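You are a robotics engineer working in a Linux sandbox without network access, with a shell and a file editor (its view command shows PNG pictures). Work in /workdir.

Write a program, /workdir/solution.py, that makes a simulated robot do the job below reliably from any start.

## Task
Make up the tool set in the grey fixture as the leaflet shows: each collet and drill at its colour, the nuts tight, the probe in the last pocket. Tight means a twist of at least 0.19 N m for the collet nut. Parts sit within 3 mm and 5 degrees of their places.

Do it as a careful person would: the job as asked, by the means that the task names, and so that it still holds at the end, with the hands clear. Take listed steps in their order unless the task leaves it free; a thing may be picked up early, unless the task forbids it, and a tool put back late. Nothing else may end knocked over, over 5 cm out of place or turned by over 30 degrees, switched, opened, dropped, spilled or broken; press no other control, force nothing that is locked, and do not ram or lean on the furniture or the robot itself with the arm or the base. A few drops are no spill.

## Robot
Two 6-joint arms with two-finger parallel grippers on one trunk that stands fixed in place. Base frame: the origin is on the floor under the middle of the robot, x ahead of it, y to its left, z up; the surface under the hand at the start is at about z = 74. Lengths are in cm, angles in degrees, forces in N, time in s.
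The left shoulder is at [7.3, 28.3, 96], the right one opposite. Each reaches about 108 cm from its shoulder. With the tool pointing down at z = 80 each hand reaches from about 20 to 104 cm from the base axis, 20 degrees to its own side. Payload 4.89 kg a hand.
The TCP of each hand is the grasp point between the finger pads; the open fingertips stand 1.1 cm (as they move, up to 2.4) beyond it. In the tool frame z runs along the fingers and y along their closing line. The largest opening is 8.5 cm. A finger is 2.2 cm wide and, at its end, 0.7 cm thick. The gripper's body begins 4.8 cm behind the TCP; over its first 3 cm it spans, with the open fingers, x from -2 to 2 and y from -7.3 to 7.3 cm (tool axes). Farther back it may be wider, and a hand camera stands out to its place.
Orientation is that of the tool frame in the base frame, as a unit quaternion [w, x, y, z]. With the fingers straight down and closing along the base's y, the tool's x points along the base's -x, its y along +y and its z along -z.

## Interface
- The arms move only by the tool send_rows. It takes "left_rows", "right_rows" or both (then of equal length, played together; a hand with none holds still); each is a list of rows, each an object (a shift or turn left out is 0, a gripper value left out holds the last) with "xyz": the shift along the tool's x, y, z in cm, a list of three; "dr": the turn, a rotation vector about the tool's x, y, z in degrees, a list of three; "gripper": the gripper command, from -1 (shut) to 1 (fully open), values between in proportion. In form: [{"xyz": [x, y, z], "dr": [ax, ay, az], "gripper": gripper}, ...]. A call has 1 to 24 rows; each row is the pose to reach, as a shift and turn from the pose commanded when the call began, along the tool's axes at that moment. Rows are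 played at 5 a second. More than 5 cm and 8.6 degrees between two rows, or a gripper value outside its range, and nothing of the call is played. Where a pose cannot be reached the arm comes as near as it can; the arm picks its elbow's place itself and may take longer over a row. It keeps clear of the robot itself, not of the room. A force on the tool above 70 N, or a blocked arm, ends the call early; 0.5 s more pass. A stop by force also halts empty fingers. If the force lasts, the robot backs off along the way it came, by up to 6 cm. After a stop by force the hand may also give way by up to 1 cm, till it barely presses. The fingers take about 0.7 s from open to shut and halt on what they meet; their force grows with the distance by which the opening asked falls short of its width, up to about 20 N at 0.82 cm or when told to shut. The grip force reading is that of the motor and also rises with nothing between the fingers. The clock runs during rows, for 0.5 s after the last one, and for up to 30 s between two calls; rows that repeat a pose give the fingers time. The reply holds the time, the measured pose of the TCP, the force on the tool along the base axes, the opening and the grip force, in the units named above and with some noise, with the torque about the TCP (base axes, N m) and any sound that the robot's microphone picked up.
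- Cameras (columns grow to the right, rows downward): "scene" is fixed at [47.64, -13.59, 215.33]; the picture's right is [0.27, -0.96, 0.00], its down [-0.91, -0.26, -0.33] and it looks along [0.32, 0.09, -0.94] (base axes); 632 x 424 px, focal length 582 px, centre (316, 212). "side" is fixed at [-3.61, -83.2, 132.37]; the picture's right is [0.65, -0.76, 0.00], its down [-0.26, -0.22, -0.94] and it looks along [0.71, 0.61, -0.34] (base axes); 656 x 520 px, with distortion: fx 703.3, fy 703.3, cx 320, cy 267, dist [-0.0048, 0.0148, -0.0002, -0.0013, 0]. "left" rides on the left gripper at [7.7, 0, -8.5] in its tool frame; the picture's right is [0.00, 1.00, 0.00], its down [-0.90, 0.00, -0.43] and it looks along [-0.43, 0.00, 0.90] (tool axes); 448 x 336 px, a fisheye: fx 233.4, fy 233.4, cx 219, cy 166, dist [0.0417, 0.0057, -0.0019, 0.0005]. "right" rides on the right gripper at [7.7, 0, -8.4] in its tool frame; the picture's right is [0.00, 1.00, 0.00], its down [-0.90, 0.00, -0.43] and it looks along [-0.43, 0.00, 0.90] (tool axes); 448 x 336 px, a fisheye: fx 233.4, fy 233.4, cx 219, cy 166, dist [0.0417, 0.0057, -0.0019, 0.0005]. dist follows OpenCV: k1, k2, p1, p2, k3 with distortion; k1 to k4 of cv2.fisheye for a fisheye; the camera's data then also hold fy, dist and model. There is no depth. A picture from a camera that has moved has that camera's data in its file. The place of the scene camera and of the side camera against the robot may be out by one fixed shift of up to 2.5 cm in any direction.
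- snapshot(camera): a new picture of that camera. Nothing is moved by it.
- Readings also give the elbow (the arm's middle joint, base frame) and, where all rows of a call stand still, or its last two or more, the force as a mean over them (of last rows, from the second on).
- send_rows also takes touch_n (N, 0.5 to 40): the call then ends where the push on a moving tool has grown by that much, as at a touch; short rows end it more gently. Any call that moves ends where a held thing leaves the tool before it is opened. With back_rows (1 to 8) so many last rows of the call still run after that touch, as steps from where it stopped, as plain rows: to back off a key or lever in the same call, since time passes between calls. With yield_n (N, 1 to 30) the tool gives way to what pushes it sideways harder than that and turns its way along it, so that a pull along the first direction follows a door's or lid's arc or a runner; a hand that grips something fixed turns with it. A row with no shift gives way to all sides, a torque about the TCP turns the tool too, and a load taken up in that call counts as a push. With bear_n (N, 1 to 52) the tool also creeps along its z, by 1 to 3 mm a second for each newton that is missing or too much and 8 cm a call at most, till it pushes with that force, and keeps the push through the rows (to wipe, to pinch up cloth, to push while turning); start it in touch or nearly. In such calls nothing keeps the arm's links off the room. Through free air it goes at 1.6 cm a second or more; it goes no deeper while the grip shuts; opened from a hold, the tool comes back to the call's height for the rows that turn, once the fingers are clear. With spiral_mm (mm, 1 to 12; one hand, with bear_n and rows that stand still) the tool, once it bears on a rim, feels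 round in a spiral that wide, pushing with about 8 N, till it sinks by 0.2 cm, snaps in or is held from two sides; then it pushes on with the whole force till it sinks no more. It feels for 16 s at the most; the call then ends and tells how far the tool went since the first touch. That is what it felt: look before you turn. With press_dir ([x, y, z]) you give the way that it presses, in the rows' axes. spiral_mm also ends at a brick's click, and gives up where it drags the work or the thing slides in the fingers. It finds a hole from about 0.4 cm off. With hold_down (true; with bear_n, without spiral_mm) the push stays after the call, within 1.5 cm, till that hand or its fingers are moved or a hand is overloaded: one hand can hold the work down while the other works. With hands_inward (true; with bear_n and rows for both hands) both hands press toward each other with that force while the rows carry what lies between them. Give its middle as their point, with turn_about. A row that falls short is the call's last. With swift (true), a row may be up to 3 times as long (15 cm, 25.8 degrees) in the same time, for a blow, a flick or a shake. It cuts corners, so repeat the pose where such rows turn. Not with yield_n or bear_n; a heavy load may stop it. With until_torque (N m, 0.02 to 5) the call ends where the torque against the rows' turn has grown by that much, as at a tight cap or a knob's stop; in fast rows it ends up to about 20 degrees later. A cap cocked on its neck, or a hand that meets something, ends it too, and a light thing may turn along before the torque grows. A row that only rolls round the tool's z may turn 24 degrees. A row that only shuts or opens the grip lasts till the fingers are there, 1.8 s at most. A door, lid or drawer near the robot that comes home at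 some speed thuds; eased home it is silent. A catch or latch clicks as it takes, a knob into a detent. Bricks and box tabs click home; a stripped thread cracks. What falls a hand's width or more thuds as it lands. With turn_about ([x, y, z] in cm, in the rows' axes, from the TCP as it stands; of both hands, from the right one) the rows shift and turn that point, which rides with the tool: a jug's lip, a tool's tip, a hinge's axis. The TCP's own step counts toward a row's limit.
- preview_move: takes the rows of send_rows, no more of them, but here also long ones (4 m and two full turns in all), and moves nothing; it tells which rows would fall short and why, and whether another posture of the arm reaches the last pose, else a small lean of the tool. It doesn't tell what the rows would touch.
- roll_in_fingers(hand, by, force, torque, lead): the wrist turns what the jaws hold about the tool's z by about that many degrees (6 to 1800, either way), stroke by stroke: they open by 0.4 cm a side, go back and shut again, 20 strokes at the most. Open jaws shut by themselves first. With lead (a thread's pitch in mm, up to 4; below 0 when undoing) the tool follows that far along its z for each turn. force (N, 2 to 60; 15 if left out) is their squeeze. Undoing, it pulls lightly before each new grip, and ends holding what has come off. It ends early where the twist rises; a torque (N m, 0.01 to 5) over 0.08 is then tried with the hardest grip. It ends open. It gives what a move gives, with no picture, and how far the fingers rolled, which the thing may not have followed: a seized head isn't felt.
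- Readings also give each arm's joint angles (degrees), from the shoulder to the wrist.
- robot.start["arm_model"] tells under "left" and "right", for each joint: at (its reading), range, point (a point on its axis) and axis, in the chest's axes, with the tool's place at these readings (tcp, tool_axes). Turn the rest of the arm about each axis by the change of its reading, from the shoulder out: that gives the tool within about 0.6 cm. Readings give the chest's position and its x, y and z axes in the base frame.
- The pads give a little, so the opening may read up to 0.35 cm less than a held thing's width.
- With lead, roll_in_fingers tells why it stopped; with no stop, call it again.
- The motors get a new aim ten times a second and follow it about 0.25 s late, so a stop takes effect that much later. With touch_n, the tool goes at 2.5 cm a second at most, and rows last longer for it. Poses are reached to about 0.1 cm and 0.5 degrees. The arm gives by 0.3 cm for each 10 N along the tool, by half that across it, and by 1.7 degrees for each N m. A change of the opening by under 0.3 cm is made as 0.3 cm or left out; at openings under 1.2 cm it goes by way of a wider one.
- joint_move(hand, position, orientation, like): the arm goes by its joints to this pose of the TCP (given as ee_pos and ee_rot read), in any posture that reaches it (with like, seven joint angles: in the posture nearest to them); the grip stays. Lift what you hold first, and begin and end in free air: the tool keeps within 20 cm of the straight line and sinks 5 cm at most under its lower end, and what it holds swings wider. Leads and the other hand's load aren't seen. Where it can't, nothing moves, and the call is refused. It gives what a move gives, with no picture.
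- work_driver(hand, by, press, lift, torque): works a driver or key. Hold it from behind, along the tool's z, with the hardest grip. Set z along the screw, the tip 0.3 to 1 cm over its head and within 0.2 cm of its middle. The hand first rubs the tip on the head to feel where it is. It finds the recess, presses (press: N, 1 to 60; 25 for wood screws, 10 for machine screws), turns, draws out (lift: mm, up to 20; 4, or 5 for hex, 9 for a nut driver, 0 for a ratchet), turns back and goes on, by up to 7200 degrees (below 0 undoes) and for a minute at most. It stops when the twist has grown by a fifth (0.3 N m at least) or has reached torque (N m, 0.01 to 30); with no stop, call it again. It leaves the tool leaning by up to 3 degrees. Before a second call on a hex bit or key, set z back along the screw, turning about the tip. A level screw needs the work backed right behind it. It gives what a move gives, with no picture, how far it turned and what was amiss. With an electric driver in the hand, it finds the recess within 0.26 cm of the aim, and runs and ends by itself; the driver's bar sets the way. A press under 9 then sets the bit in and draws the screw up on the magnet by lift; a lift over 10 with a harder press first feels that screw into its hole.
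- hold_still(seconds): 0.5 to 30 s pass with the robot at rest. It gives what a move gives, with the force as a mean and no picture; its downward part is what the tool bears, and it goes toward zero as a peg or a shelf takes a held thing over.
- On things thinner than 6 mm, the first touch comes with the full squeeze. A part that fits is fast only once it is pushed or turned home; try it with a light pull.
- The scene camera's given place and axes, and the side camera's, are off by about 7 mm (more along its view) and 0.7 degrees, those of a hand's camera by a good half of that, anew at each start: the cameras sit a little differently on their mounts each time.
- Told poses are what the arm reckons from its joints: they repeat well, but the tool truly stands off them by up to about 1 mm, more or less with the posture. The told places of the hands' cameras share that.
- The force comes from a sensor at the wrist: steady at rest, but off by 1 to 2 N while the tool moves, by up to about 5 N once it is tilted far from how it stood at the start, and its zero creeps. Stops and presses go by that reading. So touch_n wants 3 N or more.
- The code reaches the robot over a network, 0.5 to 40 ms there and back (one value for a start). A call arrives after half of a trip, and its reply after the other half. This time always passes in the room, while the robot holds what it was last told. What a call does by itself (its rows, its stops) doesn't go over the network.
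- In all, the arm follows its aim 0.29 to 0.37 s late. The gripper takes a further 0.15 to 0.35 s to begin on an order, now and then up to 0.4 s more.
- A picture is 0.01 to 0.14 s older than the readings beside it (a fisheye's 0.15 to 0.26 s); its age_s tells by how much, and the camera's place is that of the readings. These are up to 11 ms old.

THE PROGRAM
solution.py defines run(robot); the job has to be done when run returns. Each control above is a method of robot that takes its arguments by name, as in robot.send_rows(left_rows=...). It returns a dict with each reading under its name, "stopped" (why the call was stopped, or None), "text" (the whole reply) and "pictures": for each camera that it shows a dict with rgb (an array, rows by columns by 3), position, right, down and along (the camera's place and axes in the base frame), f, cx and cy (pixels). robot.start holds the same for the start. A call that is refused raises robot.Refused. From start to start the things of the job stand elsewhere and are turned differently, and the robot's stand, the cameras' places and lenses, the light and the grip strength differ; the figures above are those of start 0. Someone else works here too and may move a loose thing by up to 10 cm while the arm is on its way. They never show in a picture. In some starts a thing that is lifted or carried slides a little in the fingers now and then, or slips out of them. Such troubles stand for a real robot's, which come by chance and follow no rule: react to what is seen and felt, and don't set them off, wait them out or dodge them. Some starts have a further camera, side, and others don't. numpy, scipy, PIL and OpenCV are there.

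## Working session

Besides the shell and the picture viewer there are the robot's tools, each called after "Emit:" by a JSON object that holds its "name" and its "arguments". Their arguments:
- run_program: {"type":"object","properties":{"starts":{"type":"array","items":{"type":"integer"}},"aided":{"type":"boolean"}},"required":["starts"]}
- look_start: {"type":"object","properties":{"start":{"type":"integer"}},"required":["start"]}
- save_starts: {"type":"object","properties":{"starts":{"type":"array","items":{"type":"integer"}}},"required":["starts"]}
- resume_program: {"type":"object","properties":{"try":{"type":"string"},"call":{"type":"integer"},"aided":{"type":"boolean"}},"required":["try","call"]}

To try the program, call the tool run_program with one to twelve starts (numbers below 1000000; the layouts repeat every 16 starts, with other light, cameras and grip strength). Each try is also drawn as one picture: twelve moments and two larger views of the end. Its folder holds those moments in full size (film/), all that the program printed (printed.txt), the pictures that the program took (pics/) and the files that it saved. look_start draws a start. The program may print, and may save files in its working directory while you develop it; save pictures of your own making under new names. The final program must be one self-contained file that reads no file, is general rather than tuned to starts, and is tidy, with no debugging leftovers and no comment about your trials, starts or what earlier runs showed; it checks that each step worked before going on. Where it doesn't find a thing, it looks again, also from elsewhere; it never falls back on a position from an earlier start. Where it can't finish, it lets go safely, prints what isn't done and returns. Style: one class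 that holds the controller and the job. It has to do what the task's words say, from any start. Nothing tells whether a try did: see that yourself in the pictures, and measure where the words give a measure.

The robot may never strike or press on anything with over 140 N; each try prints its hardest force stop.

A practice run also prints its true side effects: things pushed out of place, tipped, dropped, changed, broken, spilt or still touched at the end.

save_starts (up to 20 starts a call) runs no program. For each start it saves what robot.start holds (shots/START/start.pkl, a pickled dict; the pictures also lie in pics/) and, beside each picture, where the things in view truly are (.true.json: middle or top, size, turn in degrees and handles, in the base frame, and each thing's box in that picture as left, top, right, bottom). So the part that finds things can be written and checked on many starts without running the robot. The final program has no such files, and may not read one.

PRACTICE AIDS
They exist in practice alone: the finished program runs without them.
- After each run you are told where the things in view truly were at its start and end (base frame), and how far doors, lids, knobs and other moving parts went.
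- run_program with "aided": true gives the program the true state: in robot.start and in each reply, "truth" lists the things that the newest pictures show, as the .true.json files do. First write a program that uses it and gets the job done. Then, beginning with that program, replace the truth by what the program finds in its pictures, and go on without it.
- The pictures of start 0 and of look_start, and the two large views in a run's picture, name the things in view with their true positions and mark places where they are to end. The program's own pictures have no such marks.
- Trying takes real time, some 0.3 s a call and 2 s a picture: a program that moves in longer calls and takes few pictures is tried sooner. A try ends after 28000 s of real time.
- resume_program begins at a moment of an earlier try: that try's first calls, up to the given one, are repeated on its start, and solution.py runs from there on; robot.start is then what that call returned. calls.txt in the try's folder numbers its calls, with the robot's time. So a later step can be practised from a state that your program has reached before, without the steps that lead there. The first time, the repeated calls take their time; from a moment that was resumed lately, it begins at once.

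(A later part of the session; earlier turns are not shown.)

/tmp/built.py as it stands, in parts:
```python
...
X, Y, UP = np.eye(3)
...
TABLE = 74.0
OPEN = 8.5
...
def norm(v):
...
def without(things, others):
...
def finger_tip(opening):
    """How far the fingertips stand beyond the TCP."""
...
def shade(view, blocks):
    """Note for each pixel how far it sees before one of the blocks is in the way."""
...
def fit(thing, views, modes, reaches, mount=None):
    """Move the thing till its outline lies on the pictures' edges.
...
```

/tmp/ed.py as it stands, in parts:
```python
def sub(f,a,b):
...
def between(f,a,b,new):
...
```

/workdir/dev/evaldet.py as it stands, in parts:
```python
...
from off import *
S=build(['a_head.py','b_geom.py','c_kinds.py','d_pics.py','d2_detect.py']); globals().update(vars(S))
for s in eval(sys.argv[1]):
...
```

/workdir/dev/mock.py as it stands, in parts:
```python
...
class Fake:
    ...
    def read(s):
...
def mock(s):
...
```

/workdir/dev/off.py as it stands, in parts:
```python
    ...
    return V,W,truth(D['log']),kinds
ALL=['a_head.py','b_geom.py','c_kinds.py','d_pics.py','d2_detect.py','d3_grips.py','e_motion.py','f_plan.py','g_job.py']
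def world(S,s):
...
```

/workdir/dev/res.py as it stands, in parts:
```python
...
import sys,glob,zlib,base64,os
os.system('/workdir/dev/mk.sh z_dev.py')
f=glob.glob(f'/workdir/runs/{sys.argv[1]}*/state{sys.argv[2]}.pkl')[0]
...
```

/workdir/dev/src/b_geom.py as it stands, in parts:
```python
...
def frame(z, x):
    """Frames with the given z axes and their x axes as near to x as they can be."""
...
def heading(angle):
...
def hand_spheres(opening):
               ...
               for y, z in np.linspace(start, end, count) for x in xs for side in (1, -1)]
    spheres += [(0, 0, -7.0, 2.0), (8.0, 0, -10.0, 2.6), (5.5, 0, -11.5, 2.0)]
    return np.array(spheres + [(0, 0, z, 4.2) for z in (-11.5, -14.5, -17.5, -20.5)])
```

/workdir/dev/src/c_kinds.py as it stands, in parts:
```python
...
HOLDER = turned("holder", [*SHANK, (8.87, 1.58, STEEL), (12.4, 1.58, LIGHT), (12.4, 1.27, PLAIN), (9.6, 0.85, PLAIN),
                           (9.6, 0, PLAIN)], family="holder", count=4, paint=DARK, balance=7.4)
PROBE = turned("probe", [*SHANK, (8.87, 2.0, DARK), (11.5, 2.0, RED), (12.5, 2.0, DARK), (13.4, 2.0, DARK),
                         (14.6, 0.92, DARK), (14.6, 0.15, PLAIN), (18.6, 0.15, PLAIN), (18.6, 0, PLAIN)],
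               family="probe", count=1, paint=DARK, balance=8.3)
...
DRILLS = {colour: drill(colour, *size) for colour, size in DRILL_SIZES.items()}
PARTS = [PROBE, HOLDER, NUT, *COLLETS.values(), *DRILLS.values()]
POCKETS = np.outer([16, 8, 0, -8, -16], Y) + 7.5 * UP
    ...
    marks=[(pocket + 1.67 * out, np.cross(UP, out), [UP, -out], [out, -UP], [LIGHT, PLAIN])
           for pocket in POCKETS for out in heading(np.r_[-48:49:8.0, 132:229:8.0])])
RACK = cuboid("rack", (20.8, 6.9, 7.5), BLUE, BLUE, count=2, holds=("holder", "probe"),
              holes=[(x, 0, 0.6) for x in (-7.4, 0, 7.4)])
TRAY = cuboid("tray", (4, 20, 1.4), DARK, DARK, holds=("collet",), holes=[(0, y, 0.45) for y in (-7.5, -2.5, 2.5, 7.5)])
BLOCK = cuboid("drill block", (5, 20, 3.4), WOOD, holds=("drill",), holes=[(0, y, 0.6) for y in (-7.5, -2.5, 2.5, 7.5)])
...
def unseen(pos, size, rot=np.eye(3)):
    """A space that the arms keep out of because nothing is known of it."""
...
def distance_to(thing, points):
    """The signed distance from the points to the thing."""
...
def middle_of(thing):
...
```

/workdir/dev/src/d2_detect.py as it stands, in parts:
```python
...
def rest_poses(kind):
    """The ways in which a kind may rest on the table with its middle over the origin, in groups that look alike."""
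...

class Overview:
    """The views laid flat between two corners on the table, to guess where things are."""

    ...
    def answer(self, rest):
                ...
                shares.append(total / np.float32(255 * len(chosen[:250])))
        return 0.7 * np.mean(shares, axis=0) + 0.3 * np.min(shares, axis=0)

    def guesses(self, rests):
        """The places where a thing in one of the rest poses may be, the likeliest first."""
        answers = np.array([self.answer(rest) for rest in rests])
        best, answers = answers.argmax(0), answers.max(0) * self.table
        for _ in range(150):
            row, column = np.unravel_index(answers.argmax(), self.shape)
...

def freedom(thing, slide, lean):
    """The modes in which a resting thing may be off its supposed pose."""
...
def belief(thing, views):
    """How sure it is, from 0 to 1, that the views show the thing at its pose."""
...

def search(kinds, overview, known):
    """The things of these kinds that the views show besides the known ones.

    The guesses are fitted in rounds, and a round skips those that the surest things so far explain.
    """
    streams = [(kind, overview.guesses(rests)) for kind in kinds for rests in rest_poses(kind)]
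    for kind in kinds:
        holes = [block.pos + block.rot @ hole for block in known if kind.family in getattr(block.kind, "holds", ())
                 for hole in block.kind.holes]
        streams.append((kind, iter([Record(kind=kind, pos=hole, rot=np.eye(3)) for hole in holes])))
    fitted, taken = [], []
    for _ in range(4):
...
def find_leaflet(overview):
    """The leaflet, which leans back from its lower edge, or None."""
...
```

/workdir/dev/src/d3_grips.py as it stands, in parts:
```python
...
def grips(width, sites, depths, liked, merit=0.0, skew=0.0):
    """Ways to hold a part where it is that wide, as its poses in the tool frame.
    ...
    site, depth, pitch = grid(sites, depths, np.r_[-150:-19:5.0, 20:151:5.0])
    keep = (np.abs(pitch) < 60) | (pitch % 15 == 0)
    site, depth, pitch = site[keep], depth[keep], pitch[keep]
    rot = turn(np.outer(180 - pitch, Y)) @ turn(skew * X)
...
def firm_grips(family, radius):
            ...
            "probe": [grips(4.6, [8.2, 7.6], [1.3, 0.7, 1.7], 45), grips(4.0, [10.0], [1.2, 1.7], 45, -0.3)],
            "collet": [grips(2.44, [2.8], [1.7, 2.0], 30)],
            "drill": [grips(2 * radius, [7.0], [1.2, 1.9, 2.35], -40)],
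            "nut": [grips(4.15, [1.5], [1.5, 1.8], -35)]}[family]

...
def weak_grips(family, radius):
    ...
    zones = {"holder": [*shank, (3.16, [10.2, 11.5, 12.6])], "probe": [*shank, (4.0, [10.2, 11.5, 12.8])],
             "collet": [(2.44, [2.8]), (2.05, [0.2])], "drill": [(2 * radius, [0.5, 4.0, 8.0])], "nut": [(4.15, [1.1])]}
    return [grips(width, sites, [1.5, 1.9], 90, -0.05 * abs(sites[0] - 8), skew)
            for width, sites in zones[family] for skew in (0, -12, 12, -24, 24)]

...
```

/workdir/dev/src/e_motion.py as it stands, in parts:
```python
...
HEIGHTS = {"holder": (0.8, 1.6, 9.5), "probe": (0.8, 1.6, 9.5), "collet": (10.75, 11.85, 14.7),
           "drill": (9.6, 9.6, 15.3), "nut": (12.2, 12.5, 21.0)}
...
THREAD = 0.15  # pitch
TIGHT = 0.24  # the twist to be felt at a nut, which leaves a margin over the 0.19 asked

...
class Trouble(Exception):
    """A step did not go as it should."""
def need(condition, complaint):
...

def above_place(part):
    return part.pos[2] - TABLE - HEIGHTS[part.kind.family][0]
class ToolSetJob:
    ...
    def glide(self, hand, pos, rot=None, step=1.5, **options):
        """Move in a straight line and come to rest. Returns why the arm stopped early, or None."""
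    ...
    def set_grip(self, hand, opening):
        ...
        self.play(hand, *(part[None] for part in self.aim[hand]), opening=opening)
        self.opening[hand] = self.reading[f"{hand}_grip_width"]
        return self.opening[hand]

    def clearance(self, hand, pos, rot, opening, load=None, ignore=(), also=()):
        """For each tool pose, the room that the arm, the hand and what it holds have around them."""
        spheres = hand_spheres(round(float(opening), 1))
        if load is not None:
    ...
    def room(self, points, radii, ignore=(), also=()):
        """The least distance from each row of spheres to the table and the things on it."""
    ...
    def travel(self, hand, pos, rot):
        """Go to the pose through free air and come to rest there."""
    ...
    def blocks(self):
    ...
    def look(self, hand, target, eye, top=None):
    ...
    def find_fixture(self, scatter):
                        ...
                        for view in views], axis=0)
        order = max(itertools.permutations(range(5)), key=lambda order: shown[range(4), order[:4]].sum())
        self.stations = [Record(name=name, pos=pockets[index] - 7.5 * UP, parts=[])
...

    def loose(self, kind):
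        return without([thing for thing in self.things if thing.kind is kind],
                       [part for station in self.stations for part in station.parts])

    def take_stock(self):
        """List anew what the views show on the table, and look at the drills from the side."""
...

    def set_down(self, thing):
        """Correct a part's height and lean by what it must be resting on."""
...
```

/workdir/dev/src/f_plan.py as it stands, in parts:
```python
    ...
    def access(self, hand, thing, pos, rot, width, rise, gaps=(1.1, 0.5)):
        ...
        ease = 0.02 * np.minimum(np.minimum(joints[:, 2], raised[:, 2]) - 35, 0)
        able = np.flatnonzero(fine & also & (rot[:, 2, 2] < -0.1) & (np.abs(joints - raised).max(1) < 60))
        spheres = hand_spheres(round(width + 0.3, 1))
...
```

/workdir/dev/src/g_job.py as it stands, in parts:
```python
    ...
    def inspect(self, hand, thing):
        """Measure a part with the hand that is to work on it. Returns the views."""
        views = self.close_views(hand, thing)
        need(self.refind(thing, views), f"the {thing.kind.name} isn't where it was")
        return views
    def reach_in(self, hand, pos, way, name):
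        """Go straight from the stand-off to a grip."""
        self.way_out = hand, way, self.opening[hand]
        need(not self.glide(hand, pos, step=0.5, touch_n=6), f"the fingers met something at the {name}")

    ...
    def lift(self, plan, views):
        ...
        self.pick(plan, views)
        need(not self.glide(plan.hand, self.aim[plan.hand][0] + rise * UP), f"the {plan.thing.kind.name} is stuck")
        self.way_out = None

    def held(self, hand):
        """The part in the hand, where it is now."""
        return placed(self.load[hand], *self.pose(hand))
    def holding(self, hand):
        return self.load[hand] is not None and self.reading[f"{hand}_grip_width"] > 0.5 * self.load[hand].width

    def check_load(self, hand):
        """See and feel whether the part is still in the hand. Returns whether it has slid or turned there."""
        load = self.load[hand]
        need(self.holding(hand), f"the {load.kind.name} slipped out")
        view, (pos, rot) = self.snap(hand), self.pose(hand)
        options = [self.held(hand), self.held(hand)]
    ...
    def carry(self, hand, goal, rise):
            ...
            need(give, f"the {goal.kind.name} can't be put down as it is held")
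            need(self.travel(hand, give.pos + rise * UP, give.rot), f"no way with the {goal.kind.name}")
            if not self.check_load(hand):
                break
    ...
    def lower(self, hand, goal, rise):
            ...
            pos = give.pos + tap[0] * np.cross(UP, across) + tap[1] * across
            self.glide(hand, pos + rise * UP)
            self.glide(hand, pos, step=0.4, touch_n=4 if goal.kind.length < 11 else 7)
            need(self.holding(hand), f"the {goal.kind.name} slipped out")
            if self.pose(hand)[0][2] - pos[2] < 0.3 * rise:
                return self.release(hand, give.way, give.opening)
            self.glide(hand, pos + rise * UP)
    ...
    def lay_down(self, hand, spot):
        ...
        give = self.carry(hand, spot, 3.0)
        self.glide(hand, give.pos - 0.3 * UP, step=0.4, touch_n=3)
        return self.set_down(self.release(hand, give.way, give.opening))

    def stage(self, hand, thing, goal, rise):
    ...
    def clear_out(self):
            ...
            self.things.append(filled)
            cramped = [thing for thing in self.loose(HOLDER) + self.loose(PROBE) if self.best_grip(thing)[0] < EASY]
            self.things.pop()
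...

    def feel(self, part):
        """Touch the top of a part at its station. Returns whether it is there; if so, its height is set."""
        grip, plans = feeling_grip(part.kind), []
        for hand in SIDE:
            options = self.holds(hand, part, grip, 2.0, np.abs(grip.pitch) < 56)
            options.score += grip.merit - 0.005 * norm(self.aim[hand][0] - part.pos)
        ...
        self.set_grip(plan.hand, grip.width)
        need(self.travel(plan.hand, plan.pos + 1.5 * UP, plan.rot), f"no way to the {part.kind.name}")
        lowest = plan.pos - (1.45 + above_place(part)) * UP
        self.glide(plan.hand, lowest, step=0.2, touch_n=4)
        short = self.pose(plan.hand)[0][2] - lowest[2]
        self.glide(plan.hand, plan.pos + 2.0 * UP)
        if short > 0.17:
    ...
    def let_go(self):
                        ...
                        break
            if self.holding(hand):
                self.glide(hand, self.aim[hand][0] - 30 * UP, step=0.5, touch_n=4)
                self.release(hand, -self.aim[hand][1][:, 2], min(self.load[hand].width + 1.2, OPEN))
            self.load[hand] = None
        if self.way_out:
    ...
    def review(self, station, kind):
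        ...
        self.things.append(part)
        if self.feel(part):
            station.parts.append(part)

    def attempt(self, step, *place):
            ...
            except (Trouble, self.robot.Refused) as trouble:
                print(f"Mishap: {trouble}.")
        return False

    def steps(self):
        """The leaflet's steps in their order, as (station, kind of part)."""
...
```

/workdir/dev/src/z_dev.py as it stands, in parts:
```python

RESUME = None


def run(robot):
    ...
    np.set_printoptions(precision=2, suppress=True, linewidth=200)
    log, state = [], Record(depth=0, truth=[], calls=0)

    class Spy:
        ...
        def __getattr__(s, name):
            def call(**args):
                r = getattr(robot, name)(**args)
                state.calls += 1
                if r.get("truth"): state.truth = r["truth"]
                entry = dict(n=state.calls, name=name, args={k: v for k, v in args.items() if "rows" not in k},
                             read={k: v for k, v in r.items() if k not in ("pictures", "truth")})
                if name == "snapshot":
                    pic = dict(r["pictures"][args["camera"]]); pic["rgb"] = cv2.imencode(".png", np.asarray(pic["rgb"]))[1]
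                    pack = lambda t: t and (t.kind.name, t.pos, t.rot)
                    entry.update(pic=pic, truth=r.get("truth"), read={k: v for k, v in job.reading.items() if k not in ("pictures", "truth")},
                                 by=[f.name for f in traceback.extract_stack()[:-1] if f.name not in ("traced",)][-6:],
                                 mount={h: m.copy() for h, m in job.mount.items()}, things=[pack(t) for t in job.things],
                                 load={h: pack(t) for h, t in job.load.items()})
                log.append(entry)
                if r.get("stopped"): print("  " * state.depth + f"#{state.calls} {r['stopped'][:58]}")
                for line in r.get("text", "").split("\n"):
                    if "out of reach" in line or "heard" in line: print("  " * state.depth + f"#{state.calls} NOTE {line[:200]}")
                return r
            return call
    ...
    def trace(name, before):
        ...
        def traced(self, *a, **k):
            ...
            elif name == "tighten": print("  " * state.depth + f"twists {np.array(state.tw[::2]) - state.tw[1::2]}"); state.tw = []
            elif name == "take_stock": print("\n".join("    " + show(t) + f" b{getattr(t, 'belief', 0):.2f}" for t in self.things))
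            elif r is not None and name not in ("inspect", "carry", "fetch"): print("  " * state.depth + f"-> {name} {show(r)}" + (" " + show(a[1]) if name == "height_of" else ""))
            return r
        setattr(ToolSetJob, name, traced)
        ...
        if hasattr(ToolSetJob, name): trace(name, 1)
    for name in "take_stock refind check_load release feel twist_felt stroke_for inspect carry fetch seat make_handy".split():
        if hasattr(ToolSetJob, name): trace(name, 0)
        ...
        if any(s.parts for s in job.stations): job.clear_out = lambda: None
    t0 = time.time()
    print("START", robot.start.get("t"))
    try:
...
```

```bash
cd /workdir; cat dev/mock.py dev/par.sh; cat runs/019_start12/printed.txt | head -30
```

```text
import sys; sys.path.insert(0,'/workdir/dev')
from off import *
import traceback
S=build(ALL); globals().update({k:v for k,v in vars(S).items() if not k.startswith('__')})
class Fake:
    Refused=KeyError
    def __init__(s):
        s.p={h:(np.array([52,68.*SIDE[h],110]),frame(-UP,heading(180.+30*SIDE[h]))) for h in SIDE}; s.w=dict.fromkeys(SIDE,8.5); s.t=0; s.n=0; s.expect=0; s.start=s.read(); s.low=9
    def read(s):
        r={'stopped':None,'t':s.t}
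        for h in SIDE:
            q=Rotation.from_matrix(s.p[h][1]).as_quat(); r.update({f'{h}_ee_pos':s.p[h][0],f'{h}_ee_rot':q[[3,0,1,2]],f'{h}_grip_width':s.w[h],f'{h}_wrist_force':[0,0,0],f'{h}_torque':[0,0,0]})
        return r
    def hold_still(s,seconds): s.t+=seconds; s.n+=1; return s.read()
    def send_rows(s,left_rows=None,right_rows=None,**o):
        h,rows=('left',left_rows) if left_rows else ('right',right_rows); p0,R0=s.p[h]; s.n+=1
        for r in rows:
            p,R=p0+R0@r['xyz'],R0@turn(r['dr']); a,b=arm_joints(h,p,R),arm_joints(h,*s.p[h])
            assert norm(p-s.p[h][0])<5 and norm(turn_between(s.p[h][1],R))<8.6,'row too long'
            if not a[1] and (a[0]<JOINT_RANGE[0]-3).any()|(a[0]>JOINT_RANGE[1]+3).any() or np.abs(a[0]-b[0]).max()>25: print('   !! joints',a[0],b[0],[f.name for f in traceback.extract_stack()[-5:-1]])
            if o.get('touch_n')==3 and s.w[h]==s.expect and s.job.load[h] and (s.job.load[h].kind.spheres[:,:3]@(R@s.job.load[h].rot)[2]+(p+R@s.job.load[h].pos)[2]).min()<73.9: return {**s.read(),'stopped':'touch'}
            s.p[h]=p,R; s.t+=.2
            if 'gripper' in r: s.w[h]=(r['gripper']+1)*4.25 or s.expect
        s.t+=.5
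        return s.read()
def mock(s):
    J0=world(S,s); R=Fake(); R.job=J=ToolSetJob(R); J.things=J0.things; J.fixture=F=J0.fixture
    J.stations=[Record(name=n,pos=F.pos+F.rot@p-7.5*UP,parts=[]) for n,p in zip([*COLOURS,'last'],POCKETS)]
    lo=F.pos-[38,70,0]; T=np.zeros((272,560)); T[int(((60 if F.pos[0]<92 else 65)-lo[0])/PITCH):,12:-12]=1
    J.overview=Record(corner=lo*[1,1,0],shape=T.shape,table=T)
    for t in J.things:
        if t.kind.boxes is None: J.set_down(t)
    J.survey=lambda *a:None; J.snap=lambda h:1; J.refind=lambda t,v:bool(v); J.review=lambda *a:None; J.check_load=lambda h:None
    st=Record(n=0,o=[])
    feel=J.feel
    def height(p):
        st.n+=1; feel(p); p.pos[2]+=(0.7 if st.n==1 and p.kind.length>12 else 0.5*(p.kind is NUT and st.n==1))-above_place(p); return True
    J.feel=height
    J.twist_felt=lambda h,p: 0.3 if R.w[h]<4.3 and p.kind is NUT else 0
    for name in ('pick','start_turning','fill','stroke_for','stage','drag'):
        if not hasattr(J,name): continue
        def wrap(f,name=name):
            def g(*a,**k):
                if name=='pick': R.expect=a[0].grip.width; p=a[0]; st.o.append(f"{p.hand[0]}{np.degrees(np.arccos(np.clip(-p.rot[:,2]@p.thing.rot[:,2],-1,1)))*np.sign(p.rot[:,0]@p.thing.rot[:,2]):.0f}/{p.score:.1f}"+(f"w{p.grip.width}" if p.thing.kind.length>12 and p.grip.width!=4.6 else ''))
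                if name=='start_turning': R.expect=turning_grip(a[0].kind).width
                if name=='fill': st.n=0; st.o.append('|'+a[1].family[0])
                if name in('stage','drag'): st.o.append(name)
                if name=='recover': st.o.append(f'[{sys.exc_info()[1]}]')
                r=f(*a,**k)
                if name=='stroke_for': st.o.append(f'{r.hand[0].upper()}{len(r.pos)}')
                return r
            return g
        setattr(J,name,wrap(getattr(J,name)))
    S.print=lambda t:st.o.append(f'[{t}]'); S.ATTEMPTS=2
    return J,R,st
if __name__=='__main__':
  for s in eval(sys.argv[1]):
    J,R,st=mock(s); t0=time.time()
    try: J.run()
    except Trouble as e: st.o.append(f'FAIL {e}'); pickle.dump(0,open('/tmp/x','wb'))
    print(s,f'{time.time()-t0:.0f}s sim{R.t:.0f} n{R.n}',' '.join(st.o),flush=True)
#!/bin/bash
export OMP_NUM_THREADS=1 OPENBLAS_NUM_THREADS=1
cd /workdir; (python3 $1 "$2[0::2]" > /tmp/o1 2>&1 & python3 $1 "$2[1::2]" > /tmp/o2 2>&1; wait); cat /tmp/o1 /tmp/o2 | grep -v '^    ' | cut -c1-${3:-330}
```

```bash
cd /workdir/dev; cp -r src src_v2; cat ed.py; python3 - <<'E'
from ed import *
# hand model
sub('b_geom.py','''    spheres += [(0, 0, -7.0, 2.0), (8.0, 0, -10.0, 2.6), (5.5, 0, -11.5, 2.0)]
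''','''    spheres += [(0, 0, -7.0, 2.0), (8.0, 0, -10.0, 2.6), (5.5, 0, -11.5, 2.0)]
    spheres += [(-4.4, y, z, 1.4) for y in (-0.8, 0.8) for z in (-9.7, -11.5, -13.3)]
''')
sub('c_kinds.py','''           for pocket in POCKETS for out in heading(np.r_[-48:49:8.0, 132:229:8.0])])''','''           for pocket in POCKETS for out in heading(np.r_[-48:49:8.0, 132:229:8.0])],
    holds=("holder", "probe"), holes=POCKETS - 6.3 * UP)''')
# detection
sub('d2_detect.py','''class Overview:''','''def any_poses(kind):
    """The ways in which a fallen part may lean or lie on other things, in groups by their lean."""
    groups, step = [], 12 if kind.length > 5 else 30
    for lean in np.arange(0, 181, 18 if kind.length > 5 else 30):
        ways = heading(np.linspace(0, 360, int(360 / step * np.sin(np.radians(lean))) + 1, endpoint=False))
        rots = frame(np.sin(np.radians(lean)) * ways + np.cos(np.radians(lean)) * UP, np.cross(UP, ways))
        lowest = ((kind.spheres[:, :3] - kind.middle) @ rots[0, 2]).min()
        groups.append([Record(kind=kind, rot=rot, pos=(TABLE + height - lowest) * UP - rot @ kind.middle)
                       for rot in rots for height in np.arange(0, 11, 0.75)])
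    return groups


class Overview:''')
sub('d2_detect.py','''        answers = np.array([self.answer(rest) for rest in rests])
        best, answers = answers.argmax(0), answers.max(0) * self.table
''','''        best, answers = np.zeros(self.shape, int), np.zeros(self.shape)
        for index, rest in enumerate(rests):
            answer = self.answer(rest) * self.table
            best, answers = np.where(answer > answers, index, best), np.maximum(answer, answers)
''')
sub('d2_detect.py','''def search(kinds, overview, known):
    """The things of these kinds that the views show besides the known ones.

    The guesses are fitted in rounds, and a round skips those that the surest things so far explain.
    """
    streams = [(kind, overview.guesses(rests)) for kind in kinds for rests in rest_poses(kind)]
    for kind in kinds:
        holes = [block.pos + block.rot @ hole for block in known if kind.family in getattr(block.kind, "holds", ())
                 for hole in block.kind.holes]
        streams.append((kind, iter([Record(kind=kind, pos=hole, rot=np.eye(3)) for hole in holes])))
''','''def search(kinds, overview, known, earlier, poses=rest_poses):
    """The things of these kinds that the views show besides the known ones.

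    The guesses come from the overview, the blocks' holes and where things were earlier. They are fitted
    in rounds, and a round skips those that the surest things so far explain.
    """
    streams = [(kind, overview.guesses(rests)) for kind in kinds for rests in poses(kind)]
    for kind in kinds:
        places = [(block.pos + block.rot @ hole, np.eye(3)) for block in known
                  if kind.family in getattr(block.kind, "holds", ()) for hole in block.kind.holes]
        places = [(thing.pos, thing.rot) for thing in earlier if thing.kind is kind] + places
        streams.append((kind, iter([Record(kind=kind, pos=pos, rot=rot) for pos, rot in places])))
''')
E
grep -n "near\b" src/d2_detect.py src/e_motion.py; cat evaldet.py
```

```text
def sub(f,a,b):
    s=open('/workdir/dev/src/'+f).read(); assert s.count(a)==1,(f,s.count(a),a); open('/workdir/dev/src/'+f,'w').write(s.replace(a,b))
def between(f,a,b,new):
    s=open('/workdir/dev/src/'+f).read(); assert s.count(a)==1,(f,s.count(a),a); i=s.index(a); j=s.index(b,i+len(a)); open('/workdir/dev/src/'+f,'w').write(s[:i]+new+s[j:])
src/d2_detect.py:45:        self.views, self.near, self.corner = views, [], np.array([low[0], low[1], 0])
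src/d2_detect.py:160:                    near = overview.near if overview.near and thing.rot[2, 2] > 0.9 else views_of(thing, overview.views)
src/d2_detect.py:161:                    if near:
src/d2_detect.py:162:                        fit(thing, near, freedom(thing, 0.7, 7), (0.7, 0.6, 0.5, 0.4, 0.3, 0.2, 0.2))
src/d2_detect.py:163:                        thing.belief = belief(thing, near)
src/e_motion.py:104:            near = np.flatnonzero((np.maximum(low - highs, lows - high) < FAR).all(-1))
src/e_motion.py:105:            if len(near):
src/e_motion.py:106:                gaps[:, near] = np.minimum(gaps[:, near], distance_to(thing, points[:, near]) - radii[:, near])
src/e_motion.py:122:        """Rows that take the hand to the pose without coming near anything, or None."""
src/e_motion.py:187:        """Take a picture of the target from as near to the eye as the hand gets; top is the way its top should face."""
src/e_motion.py:278:            self.overview.near = self.look_around(hand, block.pos + 5 * UP, (-35, 0, 35), 42, 21)
import sys; sys.path.insert(0,'dev')
from off import *
S=build(['a_head.py','b_geom.py','c_kinds.py','d_pics.py','d2_detect.py']); globals().update(vars(S))
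for s in eval(sys.argv[1]):
    D=survey(s); t0=time.time()
    V=[make_view(l['pic'],l['cam'],8.5) for l in D['log'] if l['cam'] in SIDE]
    sc=[make_view(l['pic'],None,8.5) for l in D['log'] if l['cam']=='scene']
    g=next(Overview(sc,np.array([60,-70,0]),[125,70,0]).guesses(rest_poses(FIXTURE)[0])); o=f'{s} '
    g=next(Overview(V,g.pos-[15,35,0],g.pos+[15,35,0]).guesses(rest_poses(FIXTURE)[0])); fs=[]
    for hand in SIDE:
        fx=Record(**vars(g)); Vh=[v for v in V if v.hand==hand]
        fit(fx,Vh,np.diag([1,1,0,0,0,2.]),[1.5,1,.7,.5,.3,.2,.2,.2],np.zeros(6)); fs.append(fx)
    fx.pos=(fs[0].pos+fs[1].pos)/2; F=fx.pos; o+=f'{F[:2]} '
    for v in V: shade(v,[fx])
    lo,hi=F-[36,66,0],F+[30,66,0]
    K=[fx]; K+=search([RACK,TRAY,BLOCK],Overview(V,lo,hi),K)
    u=find_leaflet(Overview(V,lo,hi)); u.belief=belief(u,V); K.append(u)
    for v in V: shade(v,K)
    P=search(PARTS,Overview(V,lo,hi),K); T=truth(D['log'])
    o+=f"{time.time()-t0:.0f}s "+' '.join(f'{t.belief:.2f}'[1:] for t in K[1:])+' |'
    for t in T:
        c=[p for p in P if p.kind.name==short(t['name'])]; n=''.join(w[0] for w in short(t['name']).split())
        p=min(c,key=lambda p:norm(middle_of(p)-t['centre'])) if c else None
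        if p is None or norm(middle_of(p)-t['centre'])>2: o+='' if 'drill' in t['name'] else f" MISS:{n}{t['centre']}"; continue
        e=norm(middle_of(p)-t['centre']); dt=np.degrees(np.arccos(p.rot[2,2]))-t.get('tilt',0); p.hit=1
        if 'drill' not in p.kind.name and (e>.45 or abs(dt)>6 or p.belief<.55): o+=f" {n}:e{e:.2f},t{dt:.0f},b{p.belief:.2f}"
    o+=' | '+' '.join(f"FALSE:{p.kind.name}{middle_of(p)}b{p.belief:.2f}" for p in P if not hasattr(p,'hit') and p.kind is not NUT)+' nuts '+str([round(float(p.belief),2) for p in P if p.kind is NUT])
    print(o,flush=True)
    pickle.dump([(t.kind.name,t.pos,t.rot) for t in K+P],open(f'dev/world{s}.pkl','wb'))
```

```bash
cd /workdir/dev; python3 - <<'E'
from ed import *
sub('d2_detect.py','''        return 0.7 * np.mean(shares, axis=0) + 0.3 * np.min(shares, axis=0)''','''        return 0.7 * np.mean(shares, axis=0) + 0.3 * np.min(shares, axis=0) if shares else np.zeros(self.shape)''')
between('e_motion.py','    def take_stock(self):','    def set_down(self, thing):','''    def missing(self, kinds):
        return [kind for kind in kinds if sum(thing.kind is kind for thing in self.things) < kind.count]

    def take_stock(self):
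        """List anew what the views show on the table, and look at the drills from the side."""
        low, high = self.fixture.pos - [38, 70, 0], self.fixture.pos + [30, 70, 0]
        earlier, self.overview = self.loose(*PARTS, RACK, TRAY, BLOCK), Overview(self.views, low, high)
        self.things = [self.fixture, *(part for station in self.stations for part in station.parts)]
        self.things += search([RACK, TRAY, BLOCK], self.overview, self.things, earlier)
        self.things.append(find_leaflet(self.overview) or unseen(self.fixture.pos + 31 * X, (40, 60, 28)))
        for view in self.views:
            shade(view, self.blocks())
        self.overview = Overview(self.views, low, high)
        self.things += search(self.missing(without(PARTS, DRILLS.values())), self.overview, self.things, earlier)
        known = list(self.things)
        for block in self.loose(BLOCK) if self.missing(DRILLS.values()) else ():
            self.things.append(unseen(block.pos, (2, 17, 11.2), block.rot))
            self.overview.near = self.look_around(hand_for(block.pos), block.pos + 5 * UP, (-35, 0, 35), 42, 21)
        self.things = known
        self.things += search(self.missing(DRILLS.values()), self.overview, known, earlier)
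        self.overview.edges.clear()

    def rummage(self, site):
        """Look closely at a place where something went wrong. Parts may lean there or lie on other things."""
        self.things.append(unseen(site, (14, 14, 14)))
        views = [self.look(hand_for(site), site + 3 * UP, site + 28 * UP + 11 * way) for way in heading(np.arange(0, 360, 60.0))]
        views = [view for view in views if view is not None]
        self.things.pop()
        doubted = [part for part in self.loose(*PARTS) if norm(middle_of(part) - site) < 14 and belief(part, views) < 0.5
                   and self.lift_for(part) < 3]
        self.things = without(self.things, doubted)
        overview = Overview(views, site - 15, site + 15)
        overview.table = 1
        self.things += search(self.missing(PARTS), overview, self.things, doubted, any_poses)

    def survey(self):
        """Find every thing. While some are missing, add views from other places."""
        for scatter in (0, 7, 9):
            if self.fixture is None:
                self.find_fixture(scatter + 3 * self.random.random() * bool(self.things))
            else:
                self.views = self.views * (scatter > 0) + self.sweep(self.fixture.pos, scatter)
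            self.take_stock()
            for count, (pos, _) in enumerate(self.mishaps[:-4:-1]):
                if count + scatter == 0 or self.missing(PARTS):
                    self.rummage(np.r_[pos[:2], TABLE])
            for part in self.loose(*PARTS):
                self.set_down(part)
            if not self.missing([*PARTS, RACK, TRAY, BLOCK]):
                return

''')
sub('e_motion.py','''    def loose(self, kind):
        return without([thing for thing in self.things if thing.kind is kind],
''','''    def loose(self, *kinds):
        return without([thing for thing in self.things if any(thing.kind is kind for kind in kinds)],
''')
sub('e_motion.py','''def above_place(part):''','''def hand_for(pos):
    return "left" if pos[1] > 0 else "right"


def above_place(part):''')
sub('e_motion.py','''        self.way_out = None
        self.random''','''        self.way_out = None
        self.at_work = None
        self.mishaps = []
        self.random''')
sub('e_motion.py','TIGHT = 0.24','TIGHT = 0.3')
sub('f_plan.py','''        able = np.flatnonzero(fine & also''','''        for place, axes in self.mishaps:
            ease -= 0.6 * (norm(pos - place) < 3) * np.clip(np.einsum("nij,ij->n", rot, axes) - 2.7, 0, 1) / 0.3
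        able = np.flatnonzero(fine & also''')
sub('g_job.py','''        """Measure a part with the hand that is to work on it. Returns the views."""
        views = self.close_views(hand, thing)
''','''        """Measure a part, and the loose blocks next to it, with the hand that is to work on it. Returns the views."""
        views, self.at_work = self.close_views(hand, thing), (middle_of(thing), np.eye(3))
        for block in self.loose(RACK, TRAY, BLOCK):
            if views and distance_to(block, middle_of(thing)) < thing.kind.length / 2 + 4:
                moved = Record(**vars(block))
                fit(moved, views, freedom(block, 0.7, 4), (1.5, 1, 0.7, 0.5, 0.3, 0.2))
                if belief(moved, views) > belief(block, views) + 0.15:
                    block.pos, block.rot = moved.pos, moved.rot
''')
sub('g_job.py','''        self.way_out = hand, way, self.opening[hand]
        need(not''','''        self.way_out, self.at_work = (hand, way, self.opening[hand]), (pos, self.aim[hand][1])
        need(not''')
sub('g_job.py','''        need(not self.glide(plan.hand, self.aim[plan.hand][0] + rise * UP), f"the {plan.thing.kind.name} is stuck")
''','''        need(not self.glide(plan.hand, self.aim[plan.hand][0] + rise * UP), f"the {plan.thing.kind.name} didn't come up")
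''')
sub('g_job.py','''        return self.load[hand] is not None and self.reading[f"{hand}_grip_width"] > 0.5 * self.load[hand].width

    def check_load(self, hand):
        """See and feel whether the part is still in the hand. Returns whether it has slid or turned there."""
        load = self.load[hand]
        need(self.holding(hand), f"the {load.kind.name} slipped out")
''','''        return self.load[hand] is not None and abs(self.reading[f"{hand}_grip_width"] - self.load[hand].width) < 0.4

    def feel_load(self, hand):
        if not self.holding(hand):
            self.at_work = middle_of(self.held(hand)), np.eye(3)
            raise Trouble(f"the {self.load[hand].kind.name} slipped out")

    def check_load(self, hand):
        """See and feel whether the part is still in the hand. Returns whether it has slid or turned there."""
        self.feel_load(hand)
        load = self.load[hand]
''')
sub('g_job.py','''            need(self.travel(hand, give.pos + rise * UP, give.rot), f"no way with the {goal.kind.name}")
''','''            arrived = self.travel(hand, give.pos + rise * UP, give.rot)
            self.feel_load(hand)
            need(arrived, f"no way with the {goal.kind.name}")
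''')
sub('g_job.py','''            self.glide(hand, pos + rise * UP)
            self.glide(hand, pos, step=0.4, touch_n=4 if goal.kind.length < 11 else 7)
            need(self.holding(hand), f"the {goal.kind.name} slipped out")
''','''            self.glide(hand, pos + rise * UP)
            self.feel_load(hand)
            self.glide(hand, pos, step=0.4, touch_n=4 if goal.kind.length < 11 else 7)
            self.feel_load(hand)
''')
sub('g_job.py','''        self.glide(hand, give.pos - 0.3 * UP, step=0.4, touch_n=3)
''','''        self.glide(hand, give.pos - 0.3 * UP, step=0.4, touch_n=3)
        self.feel_load(hand)
''')
sub('g_job.py','''for thing in self.loose(HOLDER) + self.loose(PROBE) if''','''for thing in self.loose(HOLDER, PROBE) if''')
sub('g_job.py','''            if self.holding(hand):
                self.glide(hand, self.aim[hand][0] - 30 * UP, step=0.5, touch_n=4)
                self.release(hand, -self.aim[hand][1][:, 2], min(self.load[hand].width + 1.2, OPEN))
''','''            self.opening[hand] = self.reading[f"{hand}_grip_width"]
            if self.load[hand] and self.opening[hand] > 0.15:
                self.glide(hand, self.aim[hand][0] - 30 * UP, step=0.5, touch_n=4)
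                way = self.way_out[1] if self.way_out else -self.aim[hand][1][:, 2]
                self.release(hand, way, min(self.load[hand].width + 1.2, OPEN))
''')
sub('g_job.py','''                print(f"Mishap: {trouble}.")
''','''                print(f"Mishap: {trouble}.")
                self.mishaps += [self.at_work] if self.at_work else []
                self.at_work = None
''')
sub('g_job.py','''        need(self.travel(plan.hand, plan.pos + 1.5 * UP, plan.rot), f"no way to the {part.kind.name}")
''','''        need(self.travel(plan.hand, plan.pos + start * UP, plan.rot), f"no way to the {part.kind.name}")
''')
sub('g_job.py','''    def feel(self, part):
        """Touch the top of a part at its station. Returns whether it is there; if so, its height is set."""''','''    def feel(self, part, start=1.5):
        """Touch the top of a part at its station. Returns whether it is there; if so, its height is set."""''')
sub('g_job.py','self.holds(hand, part, grip, 2.0, np.abs','self.holds(hand, part, grip, start + 0.5, np.abs')
sub('g_job.py','self.glide(plan.hand, plan.pos + 2.0 * UP)','self.glide(plan.hand, plan.pos + (start + 0.5) * UP)')
sub('g_job.py','        if self.feel(part):\n            station','        if self.feel(part, 5.0):\n            station')
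sub('d3_grips.py','[grips(2 * radius, [7.0], [1.2, 1.9, 2.35], -40)]','[grips(2 * radius, [7.0], [1.2, 1.9, 2.58 - radius, 2.86 - radius], -40)]')
sub('d3_grips.py','[grips(4.15, [1.5], [1.5, 1.8], -35)]','[grips(4.15, [1.5, 0.8], [1.5, 1.8], -35)]')
sub('d3_grips.py','''    keep = (np.abs(pitch) < 60) | (pitch % 15 == 0)
''','''    covered = (finger_tip(width) - depth) * np.abs(np.sin(np.radians(pitch))) + 1.1 * np.abs(np.cos(np.radians(pitch)))
    keep = ((np.abs(pitch) < 60) | (pitch % 15 == 0)) & (covered > 0.14)
''')
sub('d3_grips.py','''[(2 * radius, [0.5, 4.0, 8.0])], "nut": [(4.15, [1.1])]}
    return [grips(width, sites, [1.5, 1.9], 90,''','''[(2 * radius, [0.5, 4.0, 8.0])], "nut": [(4.15, [1.1])]}
    depths = [2.58 - radius] if family == "drill" else [1.5, 1.9]
    return [grips(width, sites, depths, 90,''')
E
cat > /tmp/t2.py <<'E'
import sys; sys.path.insert(0,'/workdir/dev')
from mock import *
import mock as M
# planning test: a small part dropped at random free table spots / poses
rng=np.random.default_rng(int(sys.argv[2]))
for s in eval(sys.argv[1]):
  for trial in range(3):
    for fam in ('drill','nutside','nutflip','colletflip'):
        J,R,st=M.mock(s)
        order={'drill':2,'nutside':3,'nutflip':3,'colletflip':1}[fam]; k=rng.integers(4)
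        steps=J.steps(); station,kind=steps[4*order+k]
        for a,b in steps[:4*order+k]:
            p=J.loose(b)[0]; p.pos=a.pos+HEIGHTS[b.family][0]*UP; p.rot=np.eye(3); a.parts.append(p)
        t=J.loose(kind)[0]
        while True:
            m=J.fixture.pos+[rng.uniform(-25,-4),rng.uniform(-25,25),0]
            if 'flip' in fam: t.rot=frame(-UP,X); t.pos=m+kind.length*UP
            else: t.rot=frame(heading(rng.uniform(0,360)),UP); t.pos=m+kind.radius*UP-t.rot@kind.middle
            if J.room((kind.spheres[:,:3]@t.rot.T+t.pos)[None],0,[t])[0]>0.05: break
        gap=min(distance_to(o,kind.spheres[:,:3]@t.rot.T+t.pos).min() for o in without(J.things,[t])); t0=time.time()
        try: J.fill(station,kind)
        except Trouble as e: st.o.append(f'FAIL {e}')
        print(s,fam,kind.name,(m-J.fixture.pos)[:2].round(),f'gap{gap:.1f} {time.time()-t0:.0f}s',' '.join(st.o),flush=True)
E
(python3 /tmp/t2.py [0] 1 > /tmp/o1 2>&1 & python3 /tmp/t2.py [5] 2 > /tmp/o2 2>&1; wait); cat /tmp/o1 /tmp/o2 | cut -c1-200
```

```text
Traceback (most recent call last):
  File "/tmp/t2.py", line 21, in <module>
    try: J.fill(station,kind)
         ~~~~~~^^^^^^^^^^^^^^
  File "/workdir/dev/mock.py", line 49, in g
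    r=f(*a,**k)
  File "/tmp/built.py", line 1594, in fill
    part = self.lower(self.fetch(station, kind), goal, rise)
                      ~~~~~~~~~~^^^^^^^^^^^^^^^
  File "/tmp/built.py", line 1495, in fetch
    self.make_handy(self.loose(kind), *self.goal_at(station, kind))
    ~~~~~~~~~~~~~~~^^^^^^^^^^^^^^^^^^^^^^^^^^^^^^^^^^^^^^^^^^^^^^^^
  File "/tmp/built.py", line 1458, in make_handy
    return self.drag(plan.hand, plan.thing)
           ~~~~~~~~~^^^^^^^^^^^^^^^^^^^^^^^
  File "/workdir/dev/mock.py", line 49, in g
    r=f(*a,**k)
  File "/tmp/built.py", line 1439, in drag
    views = self.inspect(hand, thing)
  File "/tmp/built.py", line 1303, in inspect
    fit(moved, views, freedom(block, 0.7, 4), (1.5, 1, 0.7, 0.5, 0.3, 0.2))
    ~~~^^^^^^^^^^^^^^^^^^^^^^^^^^^^^^^^^^^^^^^^^^^^^^^^^^^^^^^^^^^^^^^^^^^^
  File "/tmp/built.py", line 460, in fit
    point, pull, material, offset, weight, pixels = find_edges(thing, view, reach)
                                                    ~~~~~~~~~~^^^^^^^^^^^^^^^^^^^^
  File "/tmp/built.py", line 437, in find_edges
    reach = max(1.5, reach * view.focal / norm(middle_of(thing) - view.pos))
                             ^^^^^^^^^^
AttributeError: 'int' object has no attribute 'focal'
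5 drill yellow drill [-24. -11.] gap0.5 13s |d drag l90/-0.7 l-75/1.2
5 nutside nut [-23. -20.] gap6.0 25s |n l-35/2.7 L16 FAIL the nut doesn't come tight
5 nutflip nut [-7. -3.] gap0.7 22s |n l-35/2.7 L16 FAIL the nut doesn't come tight
5 colletflip yellow collet [-6.  6.] gap1.0 1s |c FAIL no grip on the yellow collet
5 drill red drill [-25.  17.] gap5.5 3s |d l-75/1.1
Traceback (most recent call last):
  File "/tmp/t2.py", line 21, in <module>
    try: J.fill(station,kind)
         ~~~~~~^^^^^^^^^^^^^^
  File "/workdir/dev/mock.py", line 49, in g
    r=f(*a,**k)
  File "/tmp/built.py", line 1594, in fill
    part = self.lower(self.fetch(station, kind), goal, rise)
                      ~~~~~~~~~~^^^^^^^^^^^^^^^
  File "/tmp/built.py", line 1500, in fetch
    views = self.inspect(plan.hand, plan.thing)
  File "/tmp/built.py", line 1303, in inspect
    fit(moved, views, freedom(block, 0.7, 4), (1.5, 1, 0.7, 0.5, 0.3, 0.2))
    ~~~^^^^^^^^^^^^^^^^^^^^^^^^^^^^^^^^^^^^^^^^^^^^^^^^^^^^^^^^^^^^^^^^^^^^
  File "/tmp/built.py", line 460, in fit
    point, pull, material, offset, weight, pixels = find_edges(thing, view, reach)
                                                    ~~~~~~~~~~^^^^^^^^^^^^^^^^^^^^
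  File "/tmp/built.py", line 437, in find_edges
    reach = max(1.5, reach * view.focal / norm(middle_of(thing) - view.pos))
                             ^^^^^^^^^^
AttributeError: 'int' object has no attribute 'focal'
```

```bash
cd /workdir/dev; python3 - <<'E'
from ed import *
between('g_job.py','''        for block in self.loose(RACK, TRAY, BLOCK):
            if views and''','''        need(self.refind(thing, views)''','''        self.refind_blocks(thing, views)
''')
s=open('/workdir/dev/src/e_motion.py').read()
s+='''
    def refind_blocks(self, part, views):
        """Follow the loose blocks next to a part, which may have been nudged."""
        for block in self.loose(RACK, TRAY, BLOCK):
            if views and distance_to(block, middle_of(part)) < part.kind.length / 2 + 4:
                moved = Record(**vars(block))
                fit(moved, views, freedom(block, 0.7, 4), (1.5, 1, 0.7, 0.5, 0.3, 0.2))
                if belief(moved, views) > belief(block, views) + 0.15:
                    block.pos, block.rot = moved.pos, moved.rot
'''
open('/workdir/dev/src/e_motion.py','w').write(s)
s=open('mock.py').read().replace("J.review=lambda *a:None;","J.review=J.refind_blocks=lambda *a:None;").replace("0.3 if R.w[h]","0.4 if R.w[h]")
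open('mock.py','w').write(s)
s=open('/tmp/t2.py').read().replace("        t=J.loose(kind)[0]\n","        t=J.loose(kind)[0]; J.things=without(J.things,J.loose(kind)[1:]); J.tighten=J.seat=lambda p:None\n").replace("range(3)","range(4)")
open('/workdir/dev/mockdrop.py','w').write(s)
E
(python3 mockdrop.py [0] 1 > /tmp/o1 2>&1 & python3 mockdrop.py [5] 2 > /tmp/o2 2>&1; wait); cat /tmp/o1 /tmp/o2 | sort -k2,2 | cut -c1-200
```

```text
0 colletflip blue collet [-16.   4.] gap0.3 1s |c FAIL no grip on the blue collet
0 colletflip blue collet [-25. -12.] gap2.0 1s |c FAIL no grip on the blue collet
0 colletflip blue collet [-9.  6.] gap0.7 1s |c FAIL no grip on the blue collet
0 colletflip green collet [ -8. -15.] gap0.5 1s |c FAIL no grip on the green collet
5 colletflip blue collet [-17.   1.] gap2.0 1s |c FAIL no grip on the blue collet
5 colletflip green collet [ -9. -24.] gap0.3 0s |c FAIL no grip on the green collet
5 colletflip red collet [-6. 18.] gap0.8 0s |c FAIL no grip on the red collet
5 colletflip yellow collet [-6.  9.] gap1.2 1s |c FAIL no grip on the yellow collet
0 drill blue drill [-22.  -5.] gap0.1 16s |d drag l90/-0.5 r-75/1.2
0 drill green drill [-21. -21.] gap1.6 3s |d r-75/1.2
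0 drill yellow drill [-24.   1.] gap2.5 2s |d l-75/1.3
0 drill yellow drill [-6.  8.] gap1.7 10s |d FAIL no grip on the yellow drill
5 drill blue drill [-25.  17.] gap5.3 3s |d l-75/1.2
5 drill green drill [-19.   6.] gap0.1 5s |d FAIL no grip on the green drill
5 drill red drill [-25.  16.] gap5.3 2s |d l-75/1.1
5 drill yellow drill [-24. -11.] gap0.5 15s |d drag l90/-0.7 l-75/1.2
0 nutflip nut [-18.  10.] gap1.6 20s |n stage l-135/1.6 l-35/2.7
0 nutflip nut [-19. -17.] gap1.8 20s |n stage l-135/1.4 l-35/2.7
0 nutflip nut [-20.  17.] gap2.8 20s |n stage r-120/1.2 l-35/2.7
0 nutflip nut [-25.   7.] gap8.1 17s |n stage r-120/1.5 r-35/2.7
5 nutflip nut [-20.   9.] gap3.5 17s |n stage r-120/0.9 l-35/2.7
5 nutflip nut [-23. -15.] gap6.3 19s |n stage l-135/1.5 l-35/2.7
5 nutflip nut [-24.  -6.] gap7.6 18s |n stage l-135/1.6 l-35/2.7
5 nutflip nut [-24. -16.] gap7.1 18s |n stage l-135/1.5 l-35/2.7
0 nutside nut [-19.  13.] gap2.7 9s |n l-40/2.6
0 nutside nut [-24.   7.] gap7.0 7s |n r-40/2.6
0 nutside nut [-24.  16.] gap6.9 3s |n l-50/2.5
0 nutside nut [-7. 19.] gap1.5 10s |n r-35/2.7
5 nutside nut [-16.  -1.] gap1.2 2s |n l-75/1.1
5 nutside nut [-21.  -8.] gap5.4 9s |n l-35/2.7
5 nutside nut [-24.  24.] gap4.0 8s |n l-35/2.7
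5 nutside nut [-6. 23.] gap0.4 10s |n stage l120/-0.1 l-45/2.3
```

```bash
cd /workdir/dev; python3 - <<'E'
from ed import *
sub('d3_grips.py','[grips(2.44, [2.8], [1.7, 2.0], 30)]','[grips(2.44, [2.8, 1.6], [1.7, 2.0], 30)]')
sub('z_dev.py','RESUME = None','RESUME = None\nSTRESS = 0')
sub('z_dev.py','''            def call(**args):
                r = getattr(robot, name)(**args)
''','''            def call(**args):
                hand = "left" if "left_rows" in args else "right"
                if STRESS and name == "send_rows" and job.load[hand] and job.load[hand] is not state.load:
                    state.load = job.load[hand]; p = STRESS * (0.5 if state.load.kind.length > 11 else 1)
                    state.timer = dice.integers(2, 50) if dice.random() < p else 1e9
                if STRESS and name == "send_rows" and job.load[hand]:
                    rows = args[hand + "_rows"]; state.timer -= len(rows)
                    if state.timer < 0:
                        key, still = hand + "_rows", {"xyz": [0, 0, 0], "dr": [0, 0, 0]}
                        call_(**{key: rows[:len(rows) + state.timer + 1]}); state.timer = 1e9
                        call_(**{key: [{**still, "gripper": (job.load[hand].width + 0.8) / 4.25 - 1}] * 3})
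                        r = dict(call_(**{key: [{**still, "gripper": -1}]})); r["stopped"] = "STRESS"
                        print(f"#{state.calls} STRESS DROP {job.load[hand].kind.name} at {np.array(r[hand + '_ee_pos']) - job.fixture.pos} w{r[hand + '_grip_width']}")
                        return r
                return call_(**args)
            def call_(**args):
                r = getattr(robot, name)(**args)
''')
sub('z_dev.py','log, state = [], Record(depth=0, truth=[], calls=0)','log, state = [], Record(depth=0, truth=[], calls=0, load=None, timer=1e9)\n    dice = np.random.default_rng(int(robot.start["pictures"]["scene"]["rgb"].sum()))')
sub('z_dev.py','''            elif name == "take_stock": print("\\n".join("    " + show(t) + f" b{getattr(t, 'belief', 0):.2f}" for t in self.things))
''','''            elif name in ("take_stock", "rummage"):
                seen = {(t.kind.name, *np.round(middle_of(t) / 1.0)) for t in state.listed}
                new = [t for t in self.loose(*PARTS, RACK, TRAY, BLOCK) if not any(u.kind is t.kind and norm(middle_of(u) - middle_of(t)) < 0.3 for u in state.listed)]
                print("\\n".join([f"    {name} #{state.calls} cpu{time.process_time():.0f} {show(a)} missing {[k.name for k in self.missing(PARTS)]}"] + ["    " + show(t) + f" b{getattr(t, 'belief', 0):.2f}" for t in new]))
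                for k in self.missing(PARTS):
                    print("      truth", [(q["name"], q["centre"], q.get("tilt")) for q in state.all if k.name.split()[-1] in q["name"].split()[-1] and k.name.split()[0] in q["name"] and all(norm(middle_of(t) - q["centre"]) > 1 for t in self.things if t.kind is k)][-2:])
                state.listed = [Record(**vars(t)) for t in self.things]
''')
sub('z_dev.py','load=None, timer=1e9)','load=None, timer=1e9, listed=[], all=[])')
sub('z_dev.py','''if r.get("truth"): state.truth = r["truth"]''','''if r.get("truth"): state.truth = r["truth"]; state.all = (state.all + r["truth"])[-250:]''')
sub('z_dev.py','"take_stock refind check_load','"take_stock rummage refind check_load')
sub('z_dev.py','''    t0 = time.time()
''','''    if STRESS:
        job.tighten = lambda nut: print("nut above", job.height_of(nut))
        def going_on():
            job.attempt(job.clear_out); dead = []
            for station, kind in job.steps():
                if station.name not in dead and not job.attempt(job.fill, station, kind):
                    print("GAVE UP", station.name, kind.name); dead.append(station.name); job.let_go()
                    if job.missing([kind]): kind.count -= 1
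                    if len(dead) > 2: break
        job.run = going_on; globals()["ATTEMPTS"] = 4
    t0 = time.time()
''')
E
cat > mks.sh <<'E'
#!/bin/bash
/workdir/dev/mk.sh z_dev.py; sed -i "s/^STRESS = 0/STRESS = $1/" /workdir/solution.py
E
chmod +x mks.sh; cd /workdir; dev/par.sh dev/mock.py "[3,7,8,0]" 1200
```

```text
Still running in the background as job /tmp/bash_jobs.1000/3c9063fe2f60 (pid 14055).
```

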